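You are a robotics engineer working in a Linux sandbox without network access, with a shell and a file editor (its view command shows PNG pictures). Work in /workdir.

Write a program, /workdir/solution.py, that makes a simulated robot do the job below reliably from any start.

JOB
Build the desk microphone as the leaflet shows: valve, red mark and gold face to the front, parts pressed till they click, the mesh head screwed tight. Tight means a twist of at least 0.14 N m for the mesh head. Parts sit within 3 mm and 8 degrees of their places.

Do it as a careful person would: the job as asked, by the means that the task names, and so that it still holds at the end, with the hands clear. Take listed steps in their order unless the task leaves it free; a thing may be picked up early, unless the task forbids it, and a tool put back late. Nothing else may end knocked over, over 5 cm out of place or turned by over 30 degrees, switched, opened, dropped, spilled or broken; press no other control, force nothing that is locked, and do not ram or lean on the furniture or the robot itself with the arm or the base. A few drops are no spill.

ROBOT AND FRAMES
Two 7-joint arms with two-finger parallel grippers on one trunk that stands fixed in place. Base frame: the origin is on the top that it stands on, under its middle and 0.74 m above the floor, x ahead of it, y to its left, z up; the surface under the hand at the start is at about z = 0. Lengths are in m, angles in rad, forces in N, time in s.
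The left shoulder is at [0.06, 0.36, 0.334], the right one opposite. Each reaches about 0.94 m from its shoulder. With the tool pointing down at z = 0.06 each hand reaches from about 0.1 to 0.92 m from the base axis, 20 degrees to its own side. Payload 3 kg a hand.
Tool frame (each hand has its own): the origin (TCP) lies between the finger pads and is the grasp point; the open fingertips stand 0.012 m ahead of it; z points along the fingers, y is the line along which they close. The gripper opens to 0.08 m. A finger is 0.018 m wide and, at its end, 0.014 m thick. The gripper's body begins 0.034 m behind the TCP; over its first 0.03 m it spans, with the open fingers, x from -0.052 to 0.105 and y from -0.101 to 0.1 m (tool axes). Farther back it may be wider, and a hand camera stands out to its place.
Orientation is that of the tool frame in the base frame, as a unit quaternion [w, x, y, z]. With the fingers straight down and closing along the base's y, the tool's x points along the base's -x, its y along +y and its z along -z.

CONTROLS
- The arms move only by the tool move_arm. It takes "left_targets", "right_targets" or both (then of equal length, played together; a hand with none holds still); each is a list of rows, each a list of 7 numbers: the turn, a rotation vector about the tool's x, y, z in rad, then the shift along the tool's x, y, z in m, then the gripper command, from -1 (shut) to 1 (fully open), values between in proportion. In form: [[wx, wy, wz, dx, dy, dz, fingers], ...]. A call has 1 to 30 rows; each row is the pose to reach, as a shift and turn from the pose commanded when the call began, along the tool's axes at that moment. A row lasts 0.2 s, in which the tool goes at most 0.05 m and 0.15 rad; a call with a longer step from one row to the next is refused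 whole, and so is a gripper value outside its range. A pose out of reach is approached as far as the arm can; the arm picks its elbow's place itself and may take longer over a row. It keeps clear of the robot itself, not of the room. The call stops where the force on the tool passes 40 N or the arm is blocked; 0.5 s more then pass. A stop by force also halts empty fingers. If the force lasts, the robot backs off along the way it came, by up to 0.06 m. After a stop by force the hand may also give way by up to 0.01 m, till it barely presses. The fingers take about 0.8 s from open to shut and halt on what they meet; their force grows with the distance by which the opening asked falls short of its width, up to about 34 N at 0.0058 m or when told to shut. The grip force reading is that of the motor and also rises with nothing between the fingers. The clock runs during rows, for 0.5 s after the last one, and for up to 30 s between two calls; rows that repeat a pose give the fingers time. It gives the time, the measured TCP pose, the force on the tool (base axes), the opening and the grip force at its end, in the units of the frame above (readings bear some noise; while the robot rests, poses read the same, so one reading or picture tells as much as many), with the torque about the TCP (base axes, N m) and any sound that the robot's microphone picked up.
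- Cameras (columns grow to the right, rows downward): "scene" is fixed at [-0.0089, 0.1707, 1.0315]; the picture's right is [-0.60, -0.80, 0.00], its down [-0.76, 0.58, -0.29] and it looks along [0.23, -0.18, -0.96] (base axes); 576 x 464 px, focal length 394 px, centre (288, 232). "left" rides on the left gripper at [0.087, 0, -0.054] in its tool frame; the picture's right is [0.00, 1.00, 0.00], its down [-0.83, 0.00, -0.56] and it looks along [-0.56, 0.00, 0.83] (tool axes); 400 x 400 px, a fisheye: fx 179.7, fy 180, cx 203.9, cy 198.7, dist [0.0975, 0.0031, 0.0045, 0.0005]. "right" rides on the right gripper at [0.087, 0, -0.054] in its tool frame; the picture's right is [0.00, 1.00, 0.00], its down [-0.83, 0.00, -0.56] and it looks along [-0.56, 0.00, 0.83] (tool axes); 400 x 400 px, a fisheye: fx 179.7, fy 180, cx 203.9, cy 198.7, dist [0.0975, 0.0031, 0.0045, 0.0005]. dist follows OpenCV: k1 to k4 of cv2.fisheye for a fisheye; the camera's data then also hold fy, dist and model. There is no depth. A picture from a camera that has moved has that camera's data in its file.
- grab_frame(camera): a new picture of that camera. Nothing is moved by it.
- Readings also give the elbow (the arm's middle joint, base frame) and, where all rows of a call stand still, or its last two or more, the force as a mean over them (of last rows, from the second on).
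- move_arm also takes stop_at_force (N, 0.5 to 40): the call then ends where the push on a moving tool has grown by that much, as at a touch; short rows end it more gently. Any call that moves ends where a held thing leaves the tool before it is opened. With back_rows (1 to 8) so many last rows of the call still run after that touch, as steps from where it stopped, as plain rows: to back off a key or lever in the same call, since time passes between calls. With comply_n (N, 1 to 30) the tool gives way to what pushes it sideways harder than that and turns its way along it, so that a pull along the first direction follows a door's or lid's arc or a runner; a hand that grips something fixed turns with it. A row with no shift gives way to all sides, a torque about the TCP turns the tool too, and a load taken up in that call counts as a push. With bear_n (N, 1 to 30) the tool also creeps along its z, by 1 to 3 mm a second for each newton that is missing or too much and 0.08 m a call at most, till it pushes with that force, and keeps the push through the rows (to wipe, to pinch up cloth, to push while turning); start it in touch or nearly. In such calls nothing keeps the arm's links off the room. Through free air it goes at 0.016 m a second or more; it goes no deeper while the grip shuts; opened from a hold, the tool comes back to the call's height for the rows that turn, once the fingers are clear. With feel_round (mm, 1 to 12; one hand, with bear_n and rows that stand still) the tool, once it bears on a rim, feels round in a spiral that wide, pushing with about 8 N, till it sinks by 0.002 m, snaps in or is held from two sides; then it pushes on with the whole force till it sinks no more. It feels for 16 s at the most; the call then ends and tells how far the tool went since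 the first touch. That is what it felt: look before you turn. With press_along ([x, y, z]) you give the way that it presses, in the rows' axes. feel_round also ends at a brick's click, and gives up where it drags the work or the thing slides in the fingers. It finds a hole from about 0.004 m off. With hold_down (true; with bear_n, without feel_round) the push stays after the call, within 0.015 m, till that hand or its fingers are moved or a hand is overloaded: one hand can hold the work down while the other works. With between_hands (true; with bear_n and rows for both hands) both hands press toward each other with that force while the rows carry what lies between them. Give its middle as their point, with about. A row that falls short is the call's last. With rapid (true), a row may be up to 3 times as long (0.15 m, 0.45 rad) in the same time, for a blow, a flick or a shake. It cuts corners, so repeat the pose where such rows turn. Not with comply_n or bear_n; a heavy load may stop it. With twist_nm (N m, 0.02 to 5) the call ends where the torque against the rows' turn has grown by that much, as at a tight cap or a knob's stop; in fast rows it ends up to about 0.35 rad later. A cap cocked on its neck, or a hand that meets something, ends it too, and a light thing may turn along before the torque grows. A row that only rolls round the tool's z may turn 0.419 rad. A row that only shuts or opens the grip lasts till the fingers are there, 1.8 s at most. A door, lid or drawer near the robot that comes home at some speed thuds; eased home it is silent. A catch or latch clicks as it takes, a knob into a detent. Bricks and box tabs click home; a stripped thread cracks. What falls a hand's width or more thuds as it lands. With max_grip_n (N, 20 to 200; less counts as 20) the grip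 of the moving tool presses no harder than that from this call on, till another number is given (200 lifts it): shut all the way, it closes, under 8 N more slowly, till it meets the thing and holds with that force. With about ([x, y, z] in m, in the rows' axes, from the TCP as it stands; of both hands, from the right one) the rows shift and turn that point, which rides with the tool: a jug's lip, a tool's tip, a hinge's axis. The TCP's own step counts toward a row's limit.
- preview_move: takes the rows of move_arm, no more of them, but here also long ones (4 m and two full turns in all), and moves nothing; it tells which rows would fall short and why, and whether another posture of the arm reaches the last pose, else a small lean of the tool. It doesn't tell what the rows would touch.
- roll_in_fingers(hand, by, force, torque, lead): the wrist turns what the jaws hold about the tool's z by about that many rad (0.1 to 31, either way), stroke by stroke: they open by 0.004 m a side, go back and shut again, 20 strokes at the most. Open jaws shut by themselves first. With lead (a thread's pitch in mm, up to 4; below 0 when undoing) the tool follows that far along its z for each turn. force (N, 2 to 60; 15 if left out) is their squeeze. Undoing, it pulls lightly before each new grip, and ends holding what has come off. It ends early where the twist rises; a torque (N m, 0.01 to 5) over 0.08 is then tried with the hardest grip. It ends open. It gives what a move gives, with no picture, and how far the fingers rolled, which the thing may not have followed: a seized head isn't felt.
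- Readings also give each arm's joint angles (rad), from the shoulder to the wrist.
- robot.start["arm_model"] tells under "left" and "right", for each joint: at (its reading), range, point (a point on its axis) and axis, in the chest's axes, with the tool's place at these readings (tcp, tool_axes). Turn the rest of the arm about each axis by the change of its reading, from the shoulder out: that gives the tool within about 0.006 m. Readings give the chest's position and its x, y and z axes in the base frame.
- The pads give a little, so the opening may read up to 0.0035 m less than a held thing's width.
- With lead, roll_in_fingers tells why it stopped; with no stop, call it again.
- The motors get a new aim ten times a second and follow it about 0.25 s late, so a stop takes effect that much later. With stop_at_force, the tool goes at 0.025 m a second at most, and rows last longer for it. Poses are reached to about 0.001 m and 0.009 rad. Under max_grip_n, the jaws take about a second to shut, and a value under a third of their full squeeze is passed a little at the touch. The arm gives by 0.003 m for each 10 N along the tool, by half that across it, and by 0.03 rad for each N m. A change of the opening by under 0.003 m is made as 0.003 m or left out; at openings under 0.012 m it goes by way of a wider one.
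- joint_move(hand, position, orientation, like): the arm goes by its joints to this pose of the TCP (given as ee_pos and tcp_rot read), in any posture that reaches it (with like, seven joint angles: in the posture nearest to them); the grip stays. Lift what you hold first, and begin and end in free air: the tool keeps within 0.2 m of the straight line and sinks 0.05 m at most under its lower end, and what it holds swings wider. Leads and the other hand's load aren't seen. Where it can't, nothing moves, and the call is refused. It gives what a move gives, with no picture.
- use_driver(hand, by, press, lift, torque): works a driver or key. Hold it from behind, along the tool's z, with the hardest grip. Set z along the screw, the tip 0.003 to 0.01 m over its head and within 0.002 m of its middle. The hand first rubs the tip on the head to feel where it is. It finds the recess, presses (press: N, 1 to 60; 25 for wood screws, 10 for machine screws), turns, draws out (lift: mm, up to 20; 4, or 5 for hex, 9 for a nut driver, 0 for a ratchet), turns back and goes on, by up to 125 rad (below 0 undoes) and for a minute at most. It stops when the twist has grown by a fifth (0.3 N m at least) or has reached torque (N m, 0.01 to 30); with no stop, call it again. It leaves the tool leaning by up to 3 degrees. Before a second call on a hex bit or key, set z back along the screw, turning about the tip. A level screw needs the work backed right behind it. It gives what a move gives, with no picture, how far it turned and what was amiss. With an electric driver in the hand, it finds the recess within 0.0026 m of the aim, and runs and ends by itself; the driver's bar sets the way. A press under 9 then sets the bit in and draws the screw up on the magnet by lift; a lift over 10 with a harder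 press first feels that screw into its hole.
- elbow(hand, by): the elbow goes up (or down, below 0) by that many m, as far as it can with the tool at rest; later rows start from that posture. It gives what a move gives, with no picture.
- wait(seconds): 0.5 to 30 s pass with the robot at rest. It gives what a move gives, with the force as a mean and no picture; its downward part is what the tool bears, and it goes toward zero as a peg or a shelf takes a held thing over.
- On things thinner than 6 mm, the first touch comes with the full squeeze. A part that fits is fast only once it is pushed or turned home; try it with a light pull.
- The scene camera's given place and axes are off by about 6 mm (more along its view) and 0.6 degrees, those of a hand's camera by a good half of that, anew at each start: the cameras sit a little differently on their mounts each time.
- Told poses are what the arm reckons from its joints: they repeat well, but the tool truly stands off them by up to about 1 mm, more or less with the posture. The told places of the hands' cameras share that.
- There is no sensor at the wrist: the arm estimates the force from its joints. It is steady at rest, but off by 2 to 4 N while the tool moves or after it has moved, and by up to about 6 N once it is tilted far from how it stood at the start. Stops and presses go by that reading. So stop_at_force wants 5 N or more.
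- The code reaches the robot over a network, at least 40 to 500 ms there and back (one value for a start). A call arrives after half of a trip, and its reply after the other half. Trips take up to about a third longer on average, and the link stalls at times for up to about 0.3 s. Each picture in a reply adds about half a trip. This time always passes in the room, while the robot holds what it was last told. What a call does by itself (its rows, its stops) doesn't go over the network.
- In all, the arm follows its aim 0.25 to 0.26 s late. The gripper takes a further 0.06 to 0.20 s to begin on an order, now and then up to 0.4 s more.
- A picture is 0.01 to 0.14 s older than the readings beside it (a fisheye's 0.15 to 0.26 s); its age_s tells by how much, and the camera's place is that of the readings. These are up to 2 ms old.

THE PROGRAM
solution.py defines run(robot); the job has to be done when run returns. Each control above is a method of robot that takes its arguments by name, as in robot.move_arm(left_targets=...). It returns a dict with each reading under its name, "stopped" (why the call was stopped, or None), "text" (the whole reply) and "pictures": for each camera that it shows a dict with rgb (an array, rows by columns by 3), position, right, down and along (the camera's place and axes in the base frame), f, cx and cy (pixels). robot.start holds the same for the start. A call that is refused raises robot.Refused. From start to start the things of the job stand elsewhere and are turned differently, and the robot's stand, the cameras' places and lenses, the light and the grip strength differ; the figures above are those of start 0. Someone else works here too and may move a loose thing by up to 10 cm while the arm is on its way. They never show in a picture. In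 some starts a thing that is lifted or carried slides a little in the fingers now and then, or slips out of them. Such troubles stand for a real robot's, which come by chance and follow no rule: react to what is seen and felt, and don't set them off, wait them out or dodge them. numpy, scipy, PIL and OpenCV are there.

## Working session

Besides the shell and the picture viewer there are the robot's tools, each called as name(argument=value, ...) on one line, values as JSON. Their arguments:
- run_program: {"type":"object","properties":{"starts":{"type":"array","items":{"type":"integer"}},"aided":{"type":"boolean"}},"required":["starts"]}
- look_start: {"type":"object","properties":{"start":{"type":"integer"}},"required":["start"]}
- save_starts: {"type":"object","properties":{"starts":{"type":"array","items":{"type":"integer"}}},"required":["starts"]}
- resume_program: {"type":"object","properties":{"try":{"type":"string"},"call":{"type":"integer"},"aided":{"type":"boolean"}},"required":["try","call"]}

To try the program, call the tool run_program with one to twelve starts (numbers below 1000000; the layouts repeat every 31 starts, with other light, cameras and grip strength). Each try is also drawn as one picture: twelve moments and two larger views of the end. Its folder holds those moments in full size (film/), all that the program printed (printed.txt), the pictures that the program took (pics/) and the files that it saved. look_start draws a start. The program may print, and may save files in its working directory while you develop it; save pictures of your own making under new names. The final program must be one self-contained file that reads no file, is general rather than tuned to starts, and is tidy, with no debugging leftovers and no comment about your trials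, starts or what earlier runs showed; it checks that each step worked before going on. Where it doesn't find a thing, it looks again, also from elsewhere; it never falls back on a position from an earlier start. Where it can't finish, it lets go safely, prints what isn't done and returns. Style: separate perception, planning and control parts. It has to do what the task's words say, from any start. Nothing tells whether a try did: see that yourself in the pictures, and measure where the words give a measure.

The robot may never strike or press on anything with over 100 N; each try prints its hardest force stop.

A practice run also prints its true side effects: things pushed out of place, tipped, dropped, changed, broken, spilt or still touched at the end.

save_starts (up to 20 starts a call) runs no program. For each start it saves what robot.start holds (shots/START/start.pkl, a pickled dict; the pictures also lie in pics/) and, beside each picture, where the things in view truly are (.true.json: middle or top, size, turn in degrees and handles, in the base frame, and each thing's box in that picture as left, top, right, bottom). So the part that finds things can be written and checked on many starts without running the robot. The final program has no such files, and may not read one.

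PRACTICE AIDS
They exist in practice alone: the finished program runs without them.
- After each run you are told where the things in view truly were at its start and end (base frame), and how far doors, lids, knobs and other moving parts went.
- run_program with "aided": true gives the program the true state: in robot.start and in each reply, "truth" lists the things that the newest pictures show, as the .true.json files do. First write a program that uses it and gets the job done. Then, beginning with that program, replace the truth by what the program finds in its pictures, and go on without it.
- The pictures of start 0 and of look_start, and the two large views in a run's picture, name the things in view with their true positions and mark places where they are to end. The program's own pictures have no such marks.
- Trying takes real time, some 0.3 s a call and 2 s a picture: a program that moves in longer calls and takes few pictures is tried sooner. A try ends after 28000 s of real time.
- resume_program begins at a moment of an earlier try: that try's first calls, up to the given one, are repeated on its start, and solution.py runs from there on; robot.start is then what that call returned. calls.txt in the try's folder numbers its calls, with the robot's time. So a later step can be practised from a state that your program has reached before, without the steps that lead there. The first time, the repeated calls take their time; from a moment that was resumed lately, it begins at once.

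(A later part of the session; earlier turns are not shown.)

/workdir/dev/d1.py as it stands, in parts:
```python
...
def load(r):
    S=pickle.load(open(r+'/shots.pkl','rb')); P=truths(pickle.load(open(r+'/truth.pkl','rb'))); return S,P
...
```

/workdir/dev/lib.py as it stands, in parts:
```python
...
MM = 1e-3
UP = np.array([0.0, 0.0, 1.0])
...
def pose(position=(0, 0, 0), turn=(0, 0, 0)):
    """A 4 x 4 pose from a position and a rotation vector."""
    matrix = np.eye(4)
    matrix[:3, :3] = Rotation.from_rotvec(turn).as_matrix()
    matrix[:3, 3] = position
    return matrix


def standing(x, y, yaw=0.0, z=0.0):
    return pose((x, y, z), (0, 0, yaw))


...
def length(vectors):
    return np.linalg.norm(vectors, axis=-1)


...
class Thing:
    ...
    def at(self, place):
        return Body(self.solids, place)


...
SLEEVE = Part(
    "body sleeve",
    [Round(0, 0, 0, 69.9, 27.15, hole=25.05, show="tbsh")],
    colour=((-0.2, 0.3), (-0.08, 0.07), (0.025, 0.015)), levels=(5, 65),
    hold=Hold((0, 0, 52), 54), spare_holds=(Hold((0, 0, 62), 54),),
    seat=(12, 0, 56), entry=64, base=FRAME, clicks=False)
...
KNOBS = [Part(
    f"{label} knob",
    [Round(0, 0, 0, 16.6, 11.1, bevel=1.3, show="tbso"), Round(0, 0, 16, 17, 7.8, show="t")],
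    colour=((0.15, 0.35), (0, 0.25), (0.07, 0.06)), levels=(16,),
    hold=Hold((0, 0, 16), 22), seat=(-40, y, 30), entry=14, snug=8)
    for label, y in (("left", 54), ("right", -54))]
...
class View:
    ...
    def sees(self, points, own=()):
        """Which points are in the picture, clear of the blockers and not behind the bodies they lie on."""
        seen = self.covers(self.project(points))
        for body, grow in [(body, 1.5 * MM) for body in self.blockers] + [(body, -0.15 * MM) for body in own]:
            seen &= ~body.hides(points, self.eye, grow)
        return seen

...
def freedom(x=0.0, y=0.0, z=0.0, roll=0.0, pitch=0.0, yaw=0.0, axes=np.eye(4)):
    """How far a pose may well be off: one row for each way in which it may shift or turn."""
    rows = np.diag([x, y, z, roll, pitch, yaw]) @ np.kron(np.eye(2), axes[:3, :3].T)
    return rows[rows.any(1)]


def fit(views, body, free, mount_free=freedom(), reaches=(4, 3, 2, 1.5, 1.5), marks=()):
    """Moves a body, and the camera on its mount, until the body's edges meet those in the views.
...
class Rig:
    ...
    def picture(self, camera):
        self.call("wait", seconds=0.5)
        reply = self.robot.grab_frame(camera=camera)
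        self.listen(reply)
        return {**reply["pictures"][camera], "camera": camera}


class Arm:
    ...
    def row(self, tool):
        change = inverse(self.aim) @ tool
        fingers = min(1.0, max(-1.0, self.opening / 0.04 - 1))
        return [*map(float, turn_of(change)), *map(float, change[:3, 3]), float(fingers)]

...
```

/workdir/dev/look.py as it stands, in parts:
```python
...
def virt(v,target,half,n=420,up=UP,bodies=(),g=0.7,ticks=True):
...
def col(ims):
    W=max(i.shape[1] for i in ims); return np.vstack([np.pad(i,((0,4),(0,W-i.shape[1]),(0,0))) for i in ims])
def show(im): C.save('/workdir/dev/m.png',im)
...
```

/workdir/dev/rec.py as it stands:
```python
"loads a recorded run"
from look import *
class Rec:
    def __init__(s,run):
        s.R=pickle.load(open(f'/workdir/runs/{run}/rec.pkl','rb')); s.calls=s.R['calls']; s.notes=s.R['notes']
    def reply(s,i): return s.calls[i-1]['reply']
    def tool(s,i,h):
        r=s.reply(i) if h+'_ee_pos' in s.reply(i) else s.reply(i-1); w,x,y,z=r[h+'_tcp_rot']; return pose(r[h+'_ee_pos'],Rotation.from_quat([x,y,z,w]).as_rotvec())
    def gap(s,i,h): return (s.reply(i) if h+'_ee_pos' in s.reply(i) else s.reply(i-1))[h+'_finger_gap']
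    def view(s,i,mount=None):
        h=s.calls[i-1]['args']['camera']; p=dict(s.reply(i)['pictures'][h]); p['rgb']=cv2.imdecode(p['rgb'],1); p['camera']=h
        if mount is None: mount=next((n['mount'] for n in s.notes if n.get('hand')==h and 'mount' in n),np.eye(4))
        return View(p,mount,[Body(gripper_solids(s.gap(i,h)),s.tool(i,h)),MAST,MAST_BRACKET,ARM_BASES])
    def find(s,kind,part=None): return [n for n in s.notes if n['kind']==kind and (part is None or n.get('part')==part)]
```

run_program(starts=[110,118,119,120,121,122,123,128], aided=true)

```text
start 110: the program ran to its end; ended at 1289 s after 1054 calls; force stops 0; side effects: none; picture: runs/063_start110/film.png
truly, at the start (base frame, m): microphone foot middle [0.302, -0.116, 0.025], turned -74.0 degrees; damper ring middle [0.161, -0.071, 0.005], turned -69.0 degrees; green amplifier board middle [0.32, -0.26, 0.036], turned -90.0 degrees; body sleeve middle [0.141, 0.217, 0.035], turned -75.0 degrees; transformer can middle [0.323, 0.009, 0.016], turned -100.0 degrees; microphone frame middle [0.169, -0.272, 0.041], turned -83.0 degrees; glass valve middle [0.315, -0.325, 0.038], turned -90.0 degrees; head plate middle [0.191, -0.361, 0.011], turned -74.0 degrees; gold capsule middle [0.315, -0.38, 0.037], turned -90.0 degrees; mesh head middle [0.107, 0.036, 0.032], turned -127.0 degrees; cream knob middle [0.243, 0.032, 0.009], turned -83.0 degrees; cream knob middle [0.187, 0.055, 0.009], turned -103.0 degrees; pop screen middle [0.315, -0.455, 0.091], turned -90.0 degrees; microphone leaflet middle [0.593, 0.051, 0.133], turned -94.0 degrees
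truly, at the end (base frame, m): microphone foot middle [0.302, -0.115, 0.025], turned -74.0 degrees; damper ring middle [0.314, -0.112, 0.033], turned -52.0 degrees; body sleeve middle [0.313, -0.112, 0.091], turned -115.0 degrees; transformer can middle [0.324, -0.053, 0.045], turned -86.0 degrees; microphone frame middle [0.314, -0.112, 0.079], turned -74.0 degrees; head plate middle [0.314, -0.112, 0.131], turned -74.0 degrees; mesh head middle [0.314, -0.112, 0.167], turned -174.0 degrees; cream knob middle [0.279, -0.178, 0.039], turned 41.0 degrees; cream knob middle [0.249, -0.074, 0.039], turned -87.0 degrees; pop screen middle [0.257, -0.128, 0.115], turned -74.0 degrees
Trying again: the transformer can has slid in the fingers.
Trying again: the frame has slid in the fingers.
Trying again: the body sleeve slipped out of the fingers.
Trying again: the left arm did not get through: the robot refused the move.
Trying again: the left arm did not get through: the robot refused the move.
Trying again: no longer in its place: head plate.
Trying again: no longer in its place: head plate.
Trying again: the head plate slipped out of the fingers.
Trying again: no longer in its place: head plate.
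Trying again: the mesh head has slid in the fingers.
Trying again: the left knob has slid in the fingers.
Trying again: no longer in its place: right knob.
Trying again: the right knob has slid in the fingers.
The microphone is built.

start 118: the program ran to its end; ended at 764 s after 565 calls; force stops 0; side effects: none; picture: runs/063_start118/film.png
truly, at the start (base frame, m): microphone foot middle [0.265, -0.094, 0.025], turned -84.0 degrees; damper ring middle [0.093, -0.064, 0.005], turned -88.0 degrees; green amplifier board middle [0.32, -0.26, 0.036], turned -90.0 degrees; body sleeve middle [0.173, 0.254, 0.035], turned -122.0 degrees; transformer can middle [0.432, -0.089, 0.016], turned -79.0 degrees; microphone frame middle [0.098, -0.224, 0.041], turned -108.0 degrees; glass valve middle [0.315, -0.325, 0.038], turned -90.0 degrees; head plate middle [0.197, -0.348, 0.011], turned -92.0 degrees; gold capsule middle [0.315, -0.38, 0.037], turned -90.0 degrees; mesh head middle [0.114, 0.048, 0.032], turned -95.0 degrees; cream knob middle [0.295, 0.06, 0.009], turned -98.0 degrees; cream knob middle [0.244, 0.19, 0.009], turned -72.0 degrees; pop screen middle [0.315, -0.455, 0.091], turned -90.0 degrees; microphone leaflet middle [0.589, -0.058, 0.133], turned -95.0 degrees
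truly, at the end (base frame, m): microphone foot middle [0.265, -0.094, 0.025], turned -84.0 degrees; body sleeve middle [0.265, 0.192, 0.027], turned -99.0 degrees; head plate middle [0.197, -0.348, 0.011], turned -92.0 degrees; gold capsule middle [0.315, -0.38, 0.037], turned -90.0 degrees; mesh head middle [0.114, 0.048, 0.032], turned -95.0 degrees; cream knob middle [0.306, 0.077, 0.009], turned -65.0 degrees; cream knob middle [0.25, 0.233, 0.009], turned -84.0 degrees; pop screen middle [0.315, -0.455, 0.091], turned -90.0 degrees; torn woofer middle [0.255, 0.393, 0.035], turned -90.0 degrees; speaker leaflet middle [0.549, 0.675, 0.133], turned -90.0 degrees; black terminal cap middle [0.148, 0.573, 0.096], turned -90.0 degrees; brass thumb nut middle [0.199, 0.651, 0.105], turned -90.0 degrees; microphone leaflet middle [0.589, -0.058, 0.133], turned -95.0 degrees
Trying again: the transformer can has slid in the fingers.
Trying again: the frame has slid in the fingers.
Trying again: the body sleeve has slid in the fingers.
Trying again: the right arm did not get through: stopped (right hand): the held thing left the tool; the commanded pose is now the measured one.
Trying again: not to be seen: body sleeve.
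Trying again: not to be seen: body sleeve.
n __get__
    val = self.func(instance)
  File "solution.py", line 462, in colours
    bench = sample(colours, pixels[self.covers(pixels)][None])[0]
            ~~~~~~^^^^^^^^^^^^^^^^^^^^^^^^^^^^^^^^^^^^^^^^^^^^
  File "solution.py", line 532, in sample
    return cv2.remap(image, pixels.astype(np.float32), None, method, borderMode=cv2.BORDER_REPLICATE)
           ~~~~~~~~~^^^^^^^^^^^^^^^^^^^^^^^^^^^^^^^^^^^^^^^^^^^^^^^^^^^^^^^^^^^^^^^^^^^^^^^^^^^^^^^^^
cv2.error: OpenCV(4.12.0) /io/opencv/modules/imgproc/src/imgwarp.cpp:1703: error: (-215:Assertion failed) !_map1.empty() in function 'remap'

start 119: the program ran to its end; ended at 1153 s after 891 calls; force stops 0; side effects: none; picture: runs/063_start119/film.png
truly, at the start (base frame, m): microphone foot middle [0.248, -0.068, 0.025], turned -104.0 degrees; damper ring middle [0.117, -0.025, 0.005], turned -96.0 degrees; green amplifier board middle [0.32, -0.21, 0.036], turned -90.0 degrees; body sleeve middle [0.137, 0.144, 0.035], turned -69.0 degrees; transformer can middle [0.32, 0.08, 0.016], turned -92.0 degrees; microphone frame middle [0.246, -0.21, 0.041], turned -93.0 degrees; glass valve middle [0.315, -0.275, 0.038], turned -90.0 degrees; head plate middle [0.152, -0.229, 0.011], turned -71.0 degrees; gold capsule middle [0.315, -0.33, 0.037], turned -90.0 degrees; mesh head middle [0.234, 0.181, 0.032], turned -86.0 degrees; cream knob middle [0.199, 0.12, 0.009], turned -89.0 degrees; cream knob middle [0.254, 0.113, 0.009], turned -107.0 degrees; pop screen middle [0.315, -0.405, 0.091], turned -90.0 degrees; microphone leaflet middle [0.489, 0.052, 0.133], turned -86.0 degrees
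truly, at the end (base frame, m): microphone foot middle [0.248, -0.068, 0.025], turned -104.0 degrees; damper ring middle [0.26, -0.071, 0.033], turned -59.0 degrees; body sleeve middle [0.26, -0.071, 0.091], turned -99.0 degrees; transformer can middle [0.299, -0.025, 0.045], turned -106.0 degrees; microphone frame middle [0.26, -0.071, 0.079], turned -104.0 degrees; head plate middle [0.26, -0.071, 0.131], turned -105.0 degrees; mesh head middle [0.26, -0.071, 0.167], turned -98.0 degrees; cream knob middle [0.196, -0.11, 0.039], turned 152.0 degrees; cream knob middle [0.223, -0.006, 0.039], turned -122.0 degrees; pop screen middle [0.203, -0.056, 0.115], turned -104.0 degrees
Trying again: the damper ring has slid in the fingers.
Trying again: the transformer can has slid in the fingers.
Trying again: the mesh head has slid in the fingers.
Trying again: the right knob has slid in the fingers.
The microphone is built.

start 120: the program ran to its end; ended at 1075 s after 838 calls; force stops 0; side effects: none; picture: runs/063_start120/film.png
truly, at the start (base frame, m): microphone foot middle [0.266, -0.073, 0.025], turned -100.0 degrees; damper ring middle [0.141, 0.089, 0.005], turned -69.0 degrees; green amplifier board middle [0.32, -0.21, 0.036], turned -90.0 degrees; body sleeve middle [0.129, 0.181, 0.035], turned -63.0 degrees; transformer can middle [0.312, 0.059, 0.016], turned -101.0 degrees; microphone frame middle [0.116, -0.079, 0.041], turned -64.0 degrees; glass valve middle [0.315, -0.275, 0.038], turned -90.0 degrees; head plate middle [0.178, -0.259, 0.011], turned -114.0 degrees; gold capsule middle [0.315, -0.33, 0.037], turned -90.0 degrees; mesh head middle [0.212, 0.174, 0.032], turned -101.0 degrees; cream knob middle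 [0.238, 0.108, 0.009], turned -76.0 degrees; cream knob middle [0.377, 0.139, 0.009], turned -59.0 degrees; pop screen middle [0.315, -0.405, 0.091], turned -90.0 degrees; microphone leaflet middle [0.573, -0.052, 0.133], turned -78.0 degrees
truly, at the end (base frame, m): microphone foot middle [0.265, -0.074, 0.025], turned -100.0 degrees; damper ring middle [0.278, -0.076, 0.033], turned 56.0 degrees; body sleeve middle [0.277, -0.076, 0.091], turned 2.0 degrees; transformer can middle [0.313, -0.027, 0.045], turned -127.0 degrees; microphone frame middle [0.277, -0.076, 0.079], turned -101.0 degrees; head plate middle [0.277, -0.076, 0.131], turned -102.0 degrees; mesh head middle [0.277, -0.076, 0.167], turned -126.0 degrees; cream knob middle [0.236, -0.013, 0.039], turned -86.0 degrees; cream knob middle [0.216, -0.12, 0.039], turned -130.0 degrees; pop screen middle [0.219, -0.065, 0.115], turned -100.0 degrees
Trying again: the body sleeve has slid in the fingers.
Trying again: the mesh head has slid in the fingers.
Trying again: no longer in its place: mesh head.
The microphone is built.

start 121: the program ran to its end; ended at 1200 s after 949 calls; force stops 0; side effects: none; picture: runs/063_start121/film.png
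truly, at the start (base frame, m): microphone foot middle [0.24, -0.055, 0.025], turned -85.0 degrees; damper ring middle [0.115, 0.057, 0.005], turned -121.0 degrees; green amplifier board middle [0.32, -0.21, 0.036], turned -90.0 degrees; body sleeve middle [0.098, 0.149, 0.035], turned -73.0 degrees; transformer can middle [0.377, 0.035, 0.016], turned -111.0 degrees; microphone frame middle [0.242, -0.193, 0.041], turned -104.0 degrees; glass valve middle [0.315, -0.275, 0.038], turned -90.0 degrees; head plate middle [0.193, -0.316, 0.011], turned -121.0 degrees; gold capsule middle [0.315, -0.33, 0.037], turned -90.0 degrees; mesh head middle [0.238, 0.164, 0.032], turned -93.0 degrees; cream knob middle [0.336, 0.134, 0.009], turned -80.0 degrees; cream knob middle [0.307, 0.203, 0.009], turned -72.0 degrees; pop screen middle [0.315, -0.405, 0.091], turned -90.0 degrees; microphone leaflet middle [0.545, -0.02, 0.133], turned -84.0 degrees
truly, at the end (base frame, m): microphone foot middle [0.24, -0.055, 0.025], turned -85.0 degrees; damper ring middle [0.252, -0.054, 0.033], turned -40.0 degrees; body sleeve middle [0.253, -0.054, 0.091], turned -128.0 degrees; transformer can middle [0.273, 0.002, 0.045], turned -135.0 degrees; microphone frame middle [0.252, -0.054, 0.079], turned -84.0 degrees; head plate middle [0.252, -0.054, 0.131], turned -85.0 degrees; mesh head middle [0.252, -0.054, 0.167], turned -89.0 degrees; cream knob middle [0.205, -0.113, 0.039], turned -105.0 degrees; cream knob middle [0.195, -0.005, 0.039], turned -67.0 degrees; pop screen middle [0.193, -0.059, 0.115], turned -85.0 degrees
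Trying again: the damper ring has slid in the fingers.
Trying again: the transformer can has slid in the fingers.
Trying again: the head plate has slid in the fingers.
Trying again: the mesh head has slid in the fingers.
Trying again: the right knob has slid in the fingers.
The microphone is built.

start 122: the program ran to its end; ended at 1834 s after 933 calls; force stops 0; side effects: none; picture: runs/063_start122/film.png
truly, at the start (base frame, m): microphone foot middle [0.28, -0.053, 0.025], turned -94.0 degrees; damper ring middle [0.106, 0.054, 0.005], turned -82.0 degrees; green amplifier board middle [0.32, -0.21, 0.036], turned -90.0 degrees; body sleeve middle [0.296, 0.316, 0.035], turned -77.0 degrees; transformer can middle [0.317, 0.063, 0.016], turned -76.0 degrees; microphone frame middle [0.158, -0.119, 0.041], turned -100.0 degrees; glass valve middle [0.315, -0.275, 0.038], turned -90.0 degrees; head plate middle [0.108, -0.231, 0.011], turned -110.0 degrees; gold capsule middle [0.315, -0.33, 0.037], turned -90.0 degrees; mesh head middle [0.22, 0.215, 0.032], turned -111.0 degrees; cream knob middle [0.37, 0.081, 0.009], turned -113.0 degrees; cream knob middle [0.293, 0.194, 0.009], turned -99.0 degrees; pop screen middle [0.315, -0.405, 0.091], turned -90.0 degrees; microphone leaflet middle [0.544, -0.095, 0.133], turned -101.0 degrees
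truly, at the end (base frame, m): microphone foot middle [0.28, -0.053, 0.025], turned -94.0 degrees; damper ring middle [0.106, 0.054, 0.005], turned -82.0 degrees; green amplifier board middle [0.32, -0.21, 0.036], turned -90.0 degrees; body sleeve middle [0.296, 0.316, 0.035], turned -77.0 degrees; transformer can middle [0.317, 0.063, 0.016], turned -76.0 degrees; microphone frame middle [0.158, -0.119, 0.041], turned -100.0 degrees; glass valve middle [0.315, -0.275, 0.038], turned -90.0 degrees; head plate middle [0.108, -0.231, 0.011], turned -110.0 degrees; gold capsule middle [0.315, -0.33, 0.037], turned -90.0 degrees; mesh head middle [0.22, 0.215, 0.032], turned -111.0 degrees; cream knob middle [0.37, 0.081, 0.009], turned -113.0 degrees; cream knob middle [0.293, 0.194, 0.009], turned -99.0 degrees; pop screen middle [0.315, -0.405, 0.091], turned -90.0 degrees
Trying again: not to be seen: body sleeve, right knob.
Trying again: not to be seen: body sleeve.
Trying again: not to be seen: right knob.
Trying again: not to be seen: body sleeve.
Trying again: not to be seen: right knob.
Trying again: not to be seen: right knob.
Trying again: not to be seen: right knob.
Stopped: not to be seen: body sleeve. Not done: find the parts, fit the damper ring, fit the transformer can, fit the frame, fit the green board, fit the glass valve, fit the body sleeve, fit the head plate, fit the gold capsule, fit the mesh head, screw the mesh head tight, fit the left knob, fit the right knob, fit the pop screen.

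start 123: the program ran to its end; ended at 1200 s after 916 calls; force stops 0; side effects: none; picture: runs/063_start123/film.png
truly, at the start (base frame, m): microphone foot middle [0.252, -0.067, 0.025], turned -72.0 degrees; damper ring middle [0.101, 0.027, 0.005], turned -62.0 degrees; green amplifier board middle [0.32, -0.21, 0.036], turned -90.0 degrees; body sleeve middle [0.218, 0.285, 0.035], turned -98.0 degrees; transformer can middle [0.403, 0.057, 0.016], turned -103.0 degrees; microphone frame middle [0.154, -0.22, 0.041], turned -71.0 degrees; glass valve middle [0.315, -0.275, 0.038], turned -90.0 degrees; head plate middle [0.251, -0.292, 0.011], turned -70.0 degrees; gold capsule middle [0.315, -0.33, 0.037], turned -90.0 degrees; mesh head middle [0.21, 0.177, 0.032], turned -69.0 degrees; cream knob middle [0.282, 0.163, 0.009], turned -90.0 degrees; cream knob middle [0.396, 0.169, 0.009], turned -58.0 degrees; pop screen middle [0.315, -0.405, 0.091], turned -90.0 degrees; microphone leaflet middle [0.554, 0.01, 0.133], turned -91.0 degrees
truly, at the end (base frame, m): microphone foot middle [0.252, -0.067, 0.025], turned -72.0 degrees; damper ring middle [0.264, -0.063, 0.033], turned -74.0 degrees; body sleeve middle [0.264, -0.063, 0.091], turned -139.0 degrees; transformer can middle [0.271, -0.003, 0.045], turned -131.0 degrees; microphone frame middle [0.264, -0.063, 0.079], turned -72.0 degrees; head plate middle [0.264, -0.063, 0.131], turned -73.0 degrees; mesh head middle [0.264, -0.063, 0.167], turned -80.0 degrees; cream knob middle [0.197, -0.028, 0.039], turned -72.0 degrees; cream knob middle [0.231, -0.131, 0.039], turned -85.0 degrees; pop screen middle [0.208, -0.081, 0.115], turned -72.0 degrees
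Trying again: the transformer can has slid in the fingers.
Trying again: the frame has slid in the fingers.
Trying again: the body sleeve has slid in the fingers.
Trying again: the head plate has slid in the fingers.
Trying again: the left knob has slid in the fingers.
The microphone is built.

start 128: the program ran to its end; ended at 1201 s after 893 calls; force stops 0; side effects: none; picture: runs/063_start128/film.png
truly, at the start (base frame, m): microphone foot middle [0.28, -0.071, 0.025], turned -103.0 degrees; damper ring middle [0.261, 0.068, 0.005], turned -98.0 degrees; green amplifier board middle [0.32, -0.21, 0.036], turned -90.0 degrees; body sleeve middle [0.174, 0.259, 0.035], turned -117.0 degrees; transformer can middle [0.328, 0.06, 0.016], turned -63.0 degrees; microphone frame middle [0.124, -0.183, 0.041], turned -122.0 degrees; glass valve middle [0.315, -0.275, 0.038], turned -90.0 degrees; head plate middle [0.223, -0.243, 0.011], turned -75.0 degrees; gold capsule middle [0.315, -0.33, 0.037], turned -90.0 degrees; mesh head middle [0.125, 0.062, 0.032], turned -108.0 degrees; cream knob middle [0.268, 0.13, 0.009], turned -97.0 degrees; cream knob middle [0.291, 0.268, 0.009], turned -68.0 degrees; pop screen middle [0.315, -0.405, 0.091], turned -90.0 degrees; microphone leaflet middle [0.511, 0.15, 0.133], turned -81.0 degrees
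truly, at the end (base frame, m): microphone foot middle [0.28, -0.071, 0.025], turned -103.0 degrees; damper ring middle [0.291, -0.073, 0.033], turned -96.0 degrees; body sleeve middle [0.292, -0.074, 0.091], turned -174.0 degrees; transformer can middle [0.329, -0.027, 0.045], turned -59.0 degrees; microphone frame middle [0.292, -0.074, 0.079], turned -103.0 degrees; head plate middle [0.292, -0.074, 0.131], turned -102.0 degrees; mesh head middle [0.292, -0.074, 0.167], turned -111.0 degrees; cream knob middle [0.253, -0.009, 0.039], turned -96.0 degrees; cream knob middle [0.229, -0.115, 0.039], turned -149.0 degrees; pop screen middle [0.234, -0.061, 0.115], turned -103.0 degrees
Trying again: the frame has slid in the fingers.
Trying again: the head plate slipped out of the fingers.
Trying again: the left knob has slid in the fingers.
Trying again: the right knob has slid in the fingers.
The microphone is built.
```

```bash
cd /workdir; dev/L 063_start122 120 | head -42; echo; dev/L 063_start118 150 | sed -n '/fit the body sleeve/,$p' | head -32
```

```text
 0 0 ----- find the parts
 6 0 landmarks [274.3 -50.5 0.] [0. 0. -4.6] 0.85 [310. -305.2 0.] [0. 0. -0.] 0.75 0.34 [543. -98. 
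 23 0 calibrated left [-2.1 -4.6 0.4] [-0.6 0. 0.6] foot [281.5 -52.6 0.] [0. 0. -4.7] 0.87 5
 41 0 calibrated right [-1.9 1.5 5.8] [-0.5 0. 0.2] foot [280.7 -53.3 0.] [0. 0. -4.7] 0.85 5
 47 0 rack [311.7 -300.7 0.] [0. 0. -0.] [316.6 -304.9 0.] [0. 0. -0.4] 0.78
 47 0 redness 0.99
 47 0 redness 0.99
 47 0 search damper ring [107.5 54. 0.] [0. 0. 0.] 0.96 0.68 True
 47 0 search transformer can [318.6 62.8 0.] [0. 0. 0.] 0.92 0.72 True
 47 0 search left knob [372. 80.6 0.] [0. 0. 0.] 0.81 0.56 True
 47 0 search frame [159.7 -118.5 0.] [0. 0. -10.] 0.80 0.57 True
 47 0 search mesh head [221.9 214.9 0.] [0. 0. 0.] 0.81 0.43 False
 47 0 search head plate [108.8 -231.9 0.] [0. 0. -21.1] 0.67 0.68 True
 47 0 search body sleeve [298. 315.6 0.] [0. 0. 0.] 0.79 0.39 False
 47 0 search right knob [295.6 194.5 0.] [0. 0. 0.] 0.59 0.61 True
 59 0 search mesh head [221.2 214.4 0.] [0. 0. 0.1] 0.69 0.49 True
 59 0 search right knob [293.4 193.1 0.] [0. 0. 0.] 0.55 0.60 True
 59 0 search body sleeve [296.3 316.5 0.] [0. 0. -0.] 0.48 0.40 True
 65 0 search right knob [294.1 193.3 0.] [0. 0. 0.] 0.51 0.60 True
 65 0 search body sleeve [296.6 316. 0.] [0. 0. 0.] 0.47 0.42 True
 69 0 search right knob [294.1 193.3 0.] [0. 0. 0.] 0.51 0.60 True
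 69 0 search body sleeve [296.6 316. 0.] [0. 0. 0.] 0.47 0.42 True
 75 0 search right knob [294.1 193.3 0.] [0. 0. 0.] 0.51 0.60 True
 75 0 search body sleeve [296.6 316. 0.] [0. 0. 0.] 0.47 0.42 True
 78 0 search right knob [294.1 193.3 0.] [0. 0. 0.] 0.51 0.60 True
 78 0 search body sleeve [296.6 316. 0.] [0. 0. 0.] 0.47 0.42 True
 84 0 search right knob [294.1 193.3 0.] [0. 0. 0.] 0.51 0.60 True
 84 0 search body sleeve [296.6 315.9 0.] [0. 0. 0.] 0.46 0.42 True
 87 0 search right knob [294.1 193.3 0.] [0. 0. 0.] 0.51 0.60 True
 87 0 search body sleeve [296.6 315.9 0.] [0. 0. 0.] 0.46 0.42 True
 93 0 search right knob [294.1 193.3 0.] [0. 0. 0.] 0.51 0.60 True
 93 0 search body sleeve [296.6 315.9 0.] [0. 0. 0.] 0.46 0.42 True
 93 0 TROUBLE not to be seen: body sleeve, right knob
 96 0 landmarks [281.1 -53.9 0.] [0. 0. -4.9] 0.91 [316.7 -306.8 0.] [0. 0. -0.] 0.65 0.42 [549. -98. 
111 0 calibrated left [-2.2 -4.4 0.2] [-0.5 0. 0.7] foot [281.6 -52.4 0.] [0. 0. -4.8] 0.88 5
129 0 calibrated right [-2.6 1.7 5.9] [-0.4 0.4 0.] foot [280.5 -53.1 0.] [0. 0. -4.4] 0.87 5
135 0 rack [316.2 -305.3 0.] [0. 0. -0.] [316.3 -305. 0.] [0. 0. -0.4] 0.78
135 0 redness 1.03
135 0 redness 1.04
135 0 search damper ring [107.2 54.3 0.] [0. 0. 0.] 0.94 0.70 True
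135 0 search transformer can [318.9 62.9 0.] [0. 0. 0.] 0.92 0.70 True
135 0 search head plate [109.3 -233. 0.] [0. 0. -17.6] 0.76 0.65 True

383 0 ----- fit the body sleeve
383 0 plan body sleeve right cost 2.96 pitch 10 [1.1 0.6 0.2 1.9 0.1 0.7 -1.6] slack 4
390 0 check body sleeve [172.4 254.4 0.] [0. 0. 0.1] 0.93 169
394 0 check body sleeve [172.1 254.3 0.] [0. 0. 0.1] 0.76 224
394 0 at grip [-0.1 -0.2 -0.4] [-0. 0.2 -0.]
394 0 FAKE slide body sleeve 20.46 -18.71
396 479 gripped gap 52.9 40.70 [-0.4, -1.6, 1.1]
402 0 TRUE SLIDE [0. -0.3 -0.1] tilt 19
402 0 held [0.4 0. 0.4] [-0. 0.2 0.] 0.18 slid [23.3 -6.4 -15.6] [-5. -19. 0.] 0.94
402 0 TROUBLE the body sleeve has slid in the fingers
405 0 TRUE SLIDE [0.7 -0.7 0.5] tilt 1
405 0 held [0. 0. 0.] [0. 0. -0.] 0.04 slid [23.8 -6.8 -16.] [-5.2 -19.2 -0.] 0.84
407 496 ~ move_arm STOP 17 (right hand): 
407 496 down 0.5
409 499 plan body sleeve right cost 2.96 pitch 10 [1.1 0.6 0.2 1.9 0.1 0.7 -1.6] slack 4
413 0 check body sleeve [172.8 255.1 0.] [-0. 0. 0.1] 0.95 169
417 0 check body sleeve [172.3 255. 0.] [-0. 0. 0.1] 0.69 224
417 0 at grip [-0.1 -0.3 -0.6] [-0. 0.1 -0.2]
418 509 gripped gap 53.3 40.40 [0.8, 0.4, 1.3]
424 0 TRUE SLIDE [-0.4 -0.4 0.4] tilt 0
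424 0 held [-0.2 0.4 -0.4] [0.1 0.5 -0.] 0.89 slid [0. -0. 0.] [-0. -0. 0.] 0.89
425 517 ~ joint_move heard: thud stop: stopped (right hand): the held thing left the tool; the commanded pose is now the measured
425 517 TROUBLE the right arm did not get through: stopped (right hand): the held thing left the tool; the commanded pose is now the measured one
429 0 search body sleeve [103.8 -1.2 0.] [0. 0. -0.] 0.42 0.09 False
432 0 search body sleeve [303.9 158.2 0.] [0. 0. 0.] 0.17 0.16 True
435 0 search body sleeve [256.8 263.9 0.] [0. 0. -0.] 0.43 0.15 False
438 0 search body sleeve [283.2 192.1 0.] [0. 0. 0.] 0.24 0.34 False
441 0 search body sleeve [283.2 192.1 0.] [0. 0. 0.] 0.24 0.34 False
444 0 search body sleeve [281.4 193.5 0.] [0. 0. 0.] 0.26 0.27 True
447 0 search body sleeve [283.5 191.8 0.] [0. 0. 0.] 0.26 0.23 True
453 0 search body sleeve [283.5 191.8 0.] [0. 0. 0.] 0.26 0.23 True
456 0 search body sleeve [283.5 191.8 0.] [0. 0. 0.] 0.26 0.23 True
```

```bash
cd /workdir/dev && cat > y1.py <<'E'
from rec import *
r=Rec('063_start122'); M={'left':pose((-2.1*MM,-4.6*MM,0.4*MM),np.radians([-0.6,0,0.6])),'right':pose((-1.9*MM,1.5*MM,5.8*MM),np.radians([-0.5,0,0.2]))}
idx=[i+1 for i,c in enumerate(r.calls[:93]) if c['name']=='grab_frame']; print(idx)
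V={i:r.view(i,M[r.calls[i-1]['args']['camera']]) for i in idx}
ims=[]
for part,T,z,h in((SLEEVE,standing(0.2964,0.316),0.035,0.07),(KNOBS[1],standing(0.2935,0.1935),0.009,0.03)):
    vs=sorted(V,key=lambda i:length(V[i].eye-T[:3,3])); vs=[i for i in vs if V[i].sees(T[None,:3,3]+UP*z)[0]][:6]
    print([(i,V[i].picture['camera'][0],round(float(length(V[i].eye-T[:3,3])),2),round(fit([V[i]],part.at(T),freedom(2*MM,2*MM)).support,2)) for i in vs])
    ims.append(row([virt(V[i],T[:3,3]+UP*z,h,260,g=1) for i in vs]))
show(col(ims))
E
python y1.py
```

```text
[3, 6, 11, 14, 17, 20, 23, 29, 32, 35, 38, 41, 47, 53, 56, 59, 62, 65, 69, 75, 78, 84, 87, 93]
[(65, 'r', 0.22, 0.44), (56, 'r', 0.22, 0.53), (84, 'r', 0.26, 0.5), (53, 'r', 0.26, 0.56), (59, 'r', 0.29, 0.48), (62, 'r', 0.29, 0.36)]
[(53, 'r', 0.19, 0.35), (65, 'r', 0.2, 0.39), (56, 'r', 0.21, 0.58), (62, 'r', 0.22, 0.59), (59, 'r', 0.22, 0.54), (84, 'r', 0.24, 0.49)]
```

View /workdir/dev/m.png

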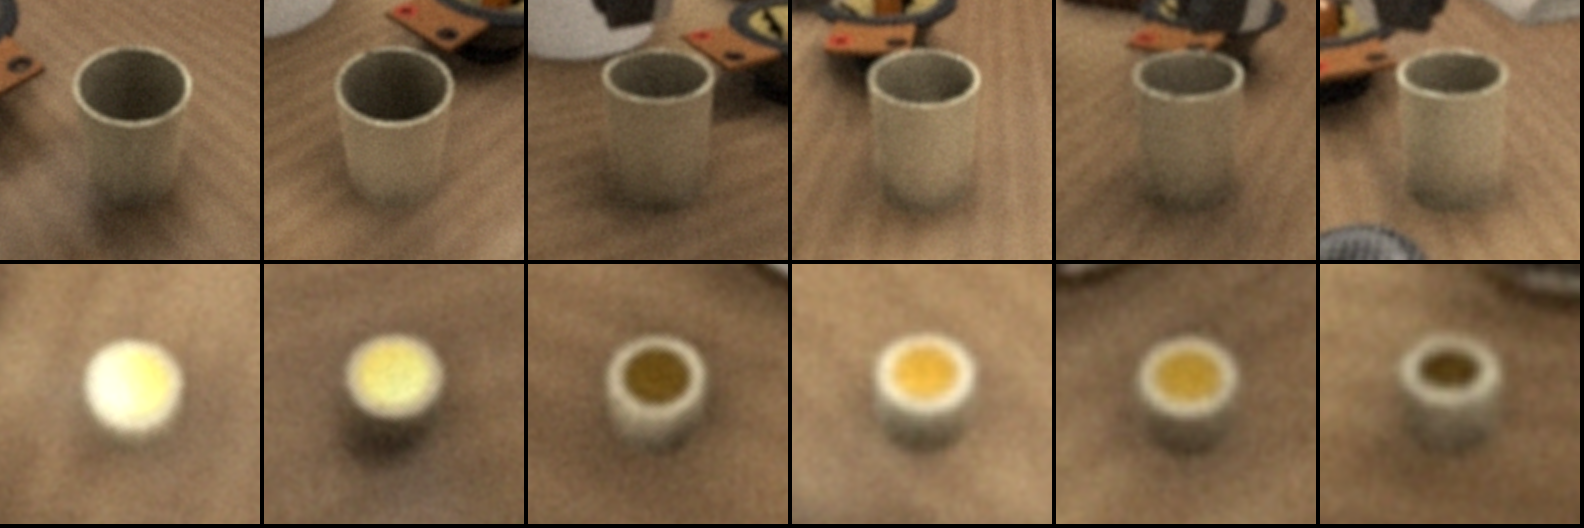

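```bash
cd /workdir && cat > dev/y2.py <<'E'
import re,glob,pickle,numpy as np,collections
key={'green board':'board','left knob':'knob','right knob':'knob'}
C=collections.defaultdict(list); S=[]
for f in sorted(glob.glob('runs/0[56]*/rec.pkl')):
    R=pickle.load(open(f,'rb'))
    if not R['start'].get('truth'): continue
    def truth(call,name):
        k=key.get(name,name); seen={}
        for c in R['calls'][max(0,call-1)::-1]:
            ts=[t for t in (c.get('reply') or {}).get('truth') or () if t['name'].endswith(k)]
            if ts: return ts
        return [t for t in R['start']['truth'] if t['name'].endswith(k)]
    for l in R['log']:
        m=re.match(r'\s*(\d+)\s+\d+\s+(check|search) (.*?) \[(.*?)\] \[.*?\] (\S+) (\S+) ?(\S*)',l)
        if not m: continue
        p=np.array(m[4].split(),float)[:2]; ts=truth(int(m[1]),m[3])
        if not ts: continue
        e=min(np.linalg.norm(np.array(t['centre'][:2])*1000-p)+99*(t.get('tilt',0)>20) for t in ts)
        if m[2]=='check': C[m[3]].append((float(m[5]),int(m[6]),e,f[5:17],m[1]))
        elif '122' not in f: S.append((m[3],float(m[5]),float(m[6]),m[7],e,f[5:17]))
for n,X in C.items():
    ok=sorted(x[:2] for x in X if x[2]<4); bad=sorted(((x[0],x[1],round(x[2])) for x in X if x[2]>=4),reverse=True)
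    print(n,len(ok),'true low',ok[:5],'| off',bad[:5])
print('true low',sorted((x[1],x[2],x[0][-5:]) for x in S if x[4]<6 and x[3]=='True')[:14])
print('false high',sorted({(x[1],x[2],x[0][-5:],x[3],x[5][-3:]) for x in S if x[4]>=6},key=lambda x:-x[0]-x[1]/2)[:14])
E
python dev/y2.py
```

```text
foot 537 true low [(0.5, 201), (0.51, 202), (0.52, 205), (0.54, 208), (0.57, 203)] | off []
damper ring 50 true low [(0.79, 131), (0.89, 70), (0.9, 129), (0.9, 131), (0.91, 70)] | off []
transformer can 58 true low [(0.68, 52), (0.69, 91), (0.69, 94), (0.7, 55), (0.71, 53)] | off []
frame 62 true low [(0.67, 204), (0.69, 197), (0.69, 200), (0.69, 202), (0.71, 147)] | off []
left knob 67 true low [(0.25, 92), (0.26, 37), (0.33, 28), (0.33, 28), (0.34, 28)] | off [(0.4, 30, 4), (0.08, 61, 68)]
right knob 69 true low [(0.26, 50), (0.31, 28), (0.32, 37), (0.35, 35), (0.35, 37)] | off [(0.34, 30, 4), (0.03, 58, 71)]
body sleeve 52 true low [(0.5, 214), (0.54, 187), (0.58, 215), (0.59, 207), (0.59, 211)] | off [(0.04, 162, 91)]
head plate 58 true low [(0.47, 145), (0.48, 146), (0.48, 146), (0.52, 146), (0.56, 145)] | off [(0.67, 99, 463), (0.66, 97, 463), (0.61, 101, 462), (0.6, 99, 463), (0.57, 97, 465)]
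mesh head 47 true low [(0.42, 94), (0.46, 58), (0.49, 96), (0.5, 137), (0.57, 92)] | off [(0.01, 92, 74)]
true low [(0.47, 0.24, ' knob'), (0.49, 0.44, 'leeve'), (0.49, 0.64, 'plate'), (0.5, 0.53, ' knob'), (0.5, 0.53, ' knob'), (0.52, 0.64, 'plate'), (0.54, 0.25, ' knob'), (0.54, 0.53, ' head'), (0.54, 0.61, 'plate'), (0.55, 0.58, ' knob'), (0.57, 0.38, 'leeve'), (0.57, 0.43, 'leeve'), (0.57, 0.52, ' knob'), (0.58, 0.52, ' knob')]
false high [(0.72, 0.43, ' head', '', '111'), (0.68, 0.36, ' head', 'False', '111'), (0.64, 0.27, 'plate', '', '111'), (0.51, 0.32, ' knob', 'False', '118'), (0.5, 0.27, ' knob', 'False', '118'), (0.45, 0.34, 'leeve', 'False', '118'), (0.39, 0.34, 'leeve', 'False', '118'), (0.33, 0.46, ' knob', 'True', '118'), (0.38, 0.35, ' knob', 'False', '118'), (0.39, 0.27, ' knob', 'True', '118'), (0.37, 0.3, ' knob', 'True', '118'), (0.34, 0.34, ' head', 'False', '118'), (0.43, 0.15, 'leeve', 'False', '118'), (0.42, 0.09, 'leeve', 'False', '118')]
```

```bash
cd /workdir && dev/S 063 110 | grep -vE "^SLIDES|strokes|slid in|mark|not to be seen" | awk '{printf "%s; ", $0} /==/{print ""}' | cut -c1-1500; echo; grep -h " held " runs/063*/log.txt | wc -l; for r in runs/063*; do awk '/-----/{p=$NF} / held /{n=NF; s=$NF; for(i=1;i<=NF;i++) if($i=="slid") f=$(i-1); if((p=="board"||p=="valve"||p=="capsule"||p=="screen") && s-f>0.15 && s>0.55) print p, f, s}' $r/log.txt; done | sort | awk '{printf "%s %s>%s; ", $1,$2,$3}'
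```

```text
== 063_start110 1054 1289 real 1553 s, cpu 148 s; 
 73 0 FAKE slide damper ring 1.32 -0.00; 112 0 FAKE slide transformer can 5.51 -6.56; 175 0 FAKE slide frame 20.97 0.00; 325 401 TROUBLE the body sleeve slipped out of the fingers; 374 0 REFUSED joint_move it found no way there; nothing moved; 378 0 REFUSED joint_move it found no way there; nothing moved; 378 0 TROUBLE the left arm did not get through: the robot refused the move; 380 0 REFUSED joint_move it found no way there; nothing moved; 384 0 REFUSED joint_move it found no way there; nothing moved; 384 0 TROUBLE the left arm did not get through: the robot refused the move; 424 549 TROUBLE no longer in its place: head plate; 437 566 TROUBLE no longer in its place: head plate; 454 588 TROUBLE the head plate slipped out of the fingers; 468 607 TROUBLE no longer in its place: head plate; 572 0 FAKE slide mesh head 23.90 -0.05; 866 0 FAKE slide left knob 5.02 2.54; 933 1152 TROUBLE no longer in its place: right knob; 943 0 FAKE slide right knob 3.65 -0.00; == 063_start118 565 0 real 827 s, cpu 97 s; 
 70 0 FAKE slide damper ring 2.31 -0.88; 136 182 FAKE slide transformer can 3.93 0.00; 201 0 FAKE slide frame 12.16 -13.12; 394 0 FAKE slide body sleeve 20.46 -18.71; 425 517 ~ joint_move heard: thud stop: stopped (right hand): the held thing left the tool; the commanded pose ; 425 517 TROUBLE the right arm did not get through: stopped (right hand): the held thing left the tool; the com; 565 0 Traceback (most recent call last):; == 063_start119 891 1153 real 1309 s, cpu 95 s; 
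 64 0 FAKE slide damper ring 3.24 0.65; 123 0 FAKE slide transformer can 7.91 -0.00; 367 0 FAKE slide head plate 2.68 0.00; 457 0 FAKE slide mesh head 14.99 0.00; 796 1022 FAKE slide right knob 4.84 0.00; 828 0 REFUSED joint_move it found no way there; nothing moved; == 063_start120 838 1075 real 1301 s, cpu 87 s; 
 64 0 FAKE slide damper ring 2.27 -0.00; 269 357 FAKE slide body sleeve 8.43 0.00; 414 0 FAKE slide mesh head 12.15 -5.34; 439 0 TROUBLE no longer in its place: mesh head; == 063_start121 949 1200 real 1431 s, cpu 98 s; 
 68 112 FAKE slide damper ring 2.07 -2.19; 129 192 FAKE slide transformer can 15.92 -8.78; 371 0 FAKE slide head plate 3.73 0.00; 516 0 FAKE slide mesh head 18.07 -0.00; 854 0 FAKE slide right knob 4.41 -0.00; == 063_start122 933 1834 real 1560 s, cpu 279 s; 
== 063_start123 916 1200 real 1473 s, cpu 94 s; 
100 0 FAKE slide transformer can 18.64 -0.00; 162 0 FAKE slide frame 13.26 -8.52; 305 0 FAKE slide body sleeve 6.86 0.00; 367 502 FAKE slide head plate 3.81 0.00; 769 0 FAKE slide left knob 1.67 -9.36; 833 0 FAKE slide right knob 2.86 0.00; == 063_start128 893 1201 real 1465 s, cpu 97 s; 
139 0 FAKE slide frame 17.83 2.16; 359 495 TROUBLE the head plate slipped out of the fingers; 725 0 FAKE slide left knob 2.82 -0.00; 791 0 FAKE slide right knob 4.99 -5.67; 822 0 REFUSED joint_move it found no way there; nothing moved; 

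302
board 0.32>0.83; board 0.34>0.57; board 0.40>0.72; board 0.45>0.62; board 0.55>0.84; board 0.61>0.81; capsule 0.52>0.78; capsule 0.59>0.88; capsule 0.70>0.87; valve 0.51>0.70; 
```

```bash
cd /workdir && dev/L 063_start110 130 | awk '$1>=318 && $1<=345' | grep -v redness | head -12; echo ...; dev/L 063_start110 130 | awk '$1>=366 && $1<=480' | grep -v "redness\|REFUSED" | head -48; echo; dev/L 063_start128 130 | awk '$1>=345 && $1<=366' | grep -v redness; dev/L 063_start110 130 | awk '$1>=925 && $1<=943';  dev/L 063_start120 130 | awk '$1>=425 && $1<=445'
```

```text
320 0 check body sleeve [140. 217.1 0.] [0. 0. 0.] 0.65 183
320 0 at grip [0.1 0.1 0.] [-0.1 0.1 -0.1]
321 397 gripped gap 53.2 32.60 [1.6, 1.0, 0.9]
325 401 ~ move_arm STOP 2 (right hand): the held thing left the tool; the commanded pose is now the
325 401 TROUBLE the body sleeve slipped out of the fingers
329 0 search body sleeve [135.9 213.4 0.] [0. 0. 0.] 0.57 0.43 True
332 0 search body sleeve [135.8 213.9 0.] [0. 0. 0.] 0.61 0.48 True
332 0 plan body sleeve right cost 2.68 pitch 0 [1.4 0.4 -0. 2.1 0. 0.6 -0.7] slack 4
336 0 check body sleeve [136. 214. 0.] [0. 0. 0.] 0.81 159
340 0 check body sleeve [136.1 213.9 0.] [0. 0. 0.] 0.54 187
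340 0 at grip [0.2 -0.1 0.] [-0.1 -0.1 -0.1]
341 419 gripped gap 52.8 32.50 [-0.6, 1.0, 1.3]
...
370 0 after [-0.6 0.3 0.6] [0. 0. -0.] 0.70 107
370 0 ----- fit the head plate
370 0 plan head plate left cost 4.62 pitch 25 [0.9 0.8 0.5 1.6 0. 0.6 -1.3] slack 1
378 0 TROUBLE the left arm did not get through: the robot refused the move
378 0 plan head plate left cost 12.25 pitch -50 [0.9 0.9 0.5 1.5 0.8 0.8 1.1] slack -1
384 0 TROUBLE the left arm did not get through: the robot refused the move
384 0 plan head plate left cost 10.08 pitch 20 [0.9 0.9 0.5 1.4 -0.1 0.9 -1.6] slack -1
390 0 check head plate [191.6 -360.2 0.] [0. 0. 16.1] 0.85 96
394 0 check head plate [190.9 -360.5 0.] [0. 0. 16.1] 0.76 122
394 0 at grip [1. -0.2 0.] [0. 0.1 -0.1]
396 506 gripped gap 52.9 31.30 [0.3, 3.1, 0.7]
402 0 TRUE SLIDE [0.7 -0.2 -0.2] tilt 0
402 0 held [-0.1 -0.4 -0.1] [0. 0. 0.] 0.69 slid [-0.1 -0. -0.] [0. 0.1 0.] 0.69
407 0 TRUE SLIDE [0.6 0.2 0.5] tilt 0
407 0 held [-0.1 -0.4 -0.4] [-0. -0. 0.] 0.72 slid [0.5 -0.1 0.1] [-0. -0. 0.] 0.71
409 525 ~ move_arm STOP 17 (left hand): 
409 525 down 0.1
411 527 plan head plate right cost 2.83 pitch -10 [0.9 0.6 0.2 1.9 -0. 0.9 0.5] slack 5
418 0 check head plate [338.7 180.1 0.] [-0. -0. 16.9] 0.83 100
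422 0 check head plate [338.7 179.5 0.] [-0. -0. 17.] 0.48 146
422 0 search head plate [338.8 179.3 0.] [0. 0. 16.2] 0.52 0.64 True
424 549 TROUBLE no longer in its place: head plate
427 0 search head plate [338.5 179.7 0.] [0. 0. 17.9] 0.72 0.73 True
427 0 plan head plate right cost 2.82 pitch -10 [1.1 0.6 -0. 1.9 0.1 0.9 0.4] slack 5
431 0 check head plate [338.4 180.1 0.] [0. 0. 18.] 0.84 100
435 0 check head plate [338.8 179.3 0.] [0. 0. 16.5] 0.48 146
435 0 search head plate [338.8 179.1 0.] [0. 0. 15.8] 0.54 0.61 True
437 566 TROUBLE no longer in its place: head plate
440 0 search head plate [338.6 179.8 0.] [0. 0. 18.1] 0.75 0.74 True
440 0 plan head plate right cost 2.81 pitch -10 [1.1 0.6 -0. 1.9 0.1 0.9 0.4] slack 5
444 0 check head plate [338.6 180. 0.] [0. 0. 18.1] 0.78 100
448 0 check head plate [338.9 179.3 0.] [0. 0. 16.5] 0.56 145
448 0 at grip [0.1 1.1 -0.4] [0.2 -0.1 -1.]
450 584 gripped gap 52.8 31.60 [-0.5, 0.2, 1.2]
454 588 ~ move_arm STOP 4 (right hand): the held thing left the tool; the commanded pose is now the
454 588 TROUBLE the head plate slipped out of the fingers
458 0 search head plate [325.8 194.6 0.] [0. 0. 24.8] 0.74 0.75 True
458 0 plan head plate right cost 2.83 pitch -10 [1. 0.6 0.2 1.8 -0. 0.9 0.4] slack 5
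462 0 check head plate [325.8 195.1 0.] [0. 0. 25.] 0.80 100
466 0 check head plate [326.1 194.5 0.] [0. 0. 24.2] 0.47 145
466 0 search head plate [326.2 193.8 0.] [0. 0. 22.2] 0.49 0.64 True
468 607 TROUBLE no longer in its place: head plate
471 0 search head plate [325.8 195. 0.] [0. 0. 24.7] 0.71 0.73 True
471 0 plan head plate right cost 2.83 pitch -10 [1. 0.6 0.2 1.8 -0. 0.9 0.4] slack 5
475 0 check head plate [325.9 195.2 0.] [0. 0. 24.8] 0.83 100
479 0 check head plate [326.2 194.4 0.] [0. 0. 23.4] 0.52 146
479 0 at grip [-0.6 0.7 -0.1] [0.3 0.1 -1.3]

350 0 check head plate [223.3 -241.7 0.] [0. 0. 16.4] 0.82 101
354 0 check head plate [223. -242.2 0.] [0. 0. 15.4] 0.70 145
354 0 at grip [0.3 -0. 0.] [0.1 0.1 -0.7]
355 490 gripped gap 53.3 26.20 [-0.4, 0.8, 1.4]
359 495 ~ move_arm STOP 4 (left hand): the held thing left the tool; the commanded pose is now the 
359 495 TROUBLE the head plate slipped out of the fingers
364 0 search head plate [214.7 -258.8 0.] [0. 0. 17.2] 0.88 0.76 True
364 0 plan head plate left cost 2.72 pitch -10 [1.1 0.6 0.2 1.8 0. 0.8 1.] slack 5
927 0 check right knob [242.8 32.9 0.] [0. 0. 0.] 0.78 36
931 0 check right knob [243.8 32.7 0.] [0. 0. 0.] 0.03 58
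931 0 search right knob [311. 7.4 0.] [0. 0. -0.] 0.78 0.35 True
933 1152 TROUBLE no longer in its place: right knob
933 1152 plan right knob left cost 3.73 pitch -20 [0.8 0.1 0.2 2.6 0.9 0.4 1.1] slack 5
939 0 check right knob [310.5 8.2 0.] [0. 0. -0.] 0.68 36
943 0 check right knob [310.7 8.3 0.] [0. 0. -0.] 0.81 58
943 0 at grip [0.2 0.2 0.4] [-0. 0.1 0.]
943 0 FAKE slide right knob 3.65 -0.00
426 0 TRUE SLIDE [0.1 0.5 0.2] tilt 6
426 0 held [0. -0. -0.2] [0. -0. 0.] 0.62 slid [0.1 -4. -12.7] [-5.5 0. 0.] 0.89
427 560 TROUBLE the mesh head has slid in the fingers
431 0 TRUE SLIDE [0. 0.1 0.7] tilt 0
431 0 held [-0.4 0. -0.1] [0. -0.1 0.] 0.67 slid [0. -4.6 -12.3] [-6.2 0. 0.] 0.85
433 572 ~ move_arm STOP 9 (right hand): 
433 572 down 14.1
435 574 plan mesh head right cost 1.90 pitch -10 [1.2 0.4 0.1 2.1 -0.1 0.8 -0.2] slack 4
439 0 check left knob [239.5 109.8 0.] [0. 0. 0.] 0.48 39
439 0 check mesh head [213. 171.6 0.] [0. 0. 0.1] 0.42 94
439 0 search mesh head [212.3 169.9 0.] [0. 0. 0.] 0.63 0.53 True
439 0 TROUBLE no longer in its place: mesh head
439 0 plan mesh head right cost 1.90 pitch -10 [1.2 0.4 0.1 2.1 -0.1 0.8 -0.2] slack 4
443 0 check mesh head [212.5 170. 0.] [0. 0. 0.] 0.64 94
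```

```bash
cd /workdir/dev && cat > y1.py <<'E'
from rec import *
r=Rec('063_start118')
idx=[i+1 for i,c in enumerate(r.calls) if c['name']=='grab_frame' and i>425]; print(idx)
V={i:r.view(i) for i in idx}; T=np.array([0.265,0.192,0.027])
vs=sorted(V,key=lambda i:length(V[i].eye-T)); vs=[i for i in vs if V[i].sees(T[None])[0]][:5]
ims=[row([virt(V[i],T,0.075,300,g=0.9) for i in vs])]
r=Rec('063_start119'); g=r.find('gripped','body sleeve')[0]; L=[n for n in r.find('load','body sleeve')]
import PIL.Image as I
ims.append(row([(r.view(n['call']).rgb[60:360,50:350]**0.9*255).astype(np.uint8) for n in L]+[cv2.resize((V[idx[-1]].rgb*255).astype(np.uint8),(300,300))]))
show(col(ims))
E
python y1.py; ls ../pics | head -30
```

```text
[429, 432, 435, 438, 441, 444, 447, 453, 456, 460, 463, 469, 475, 478, 484, 487, 490, 496, 502, 505, 511, 514, 517, 523, 526, 532, 535, 538, 541, 544, 550, 553, 556, 559, 562, 565]
```

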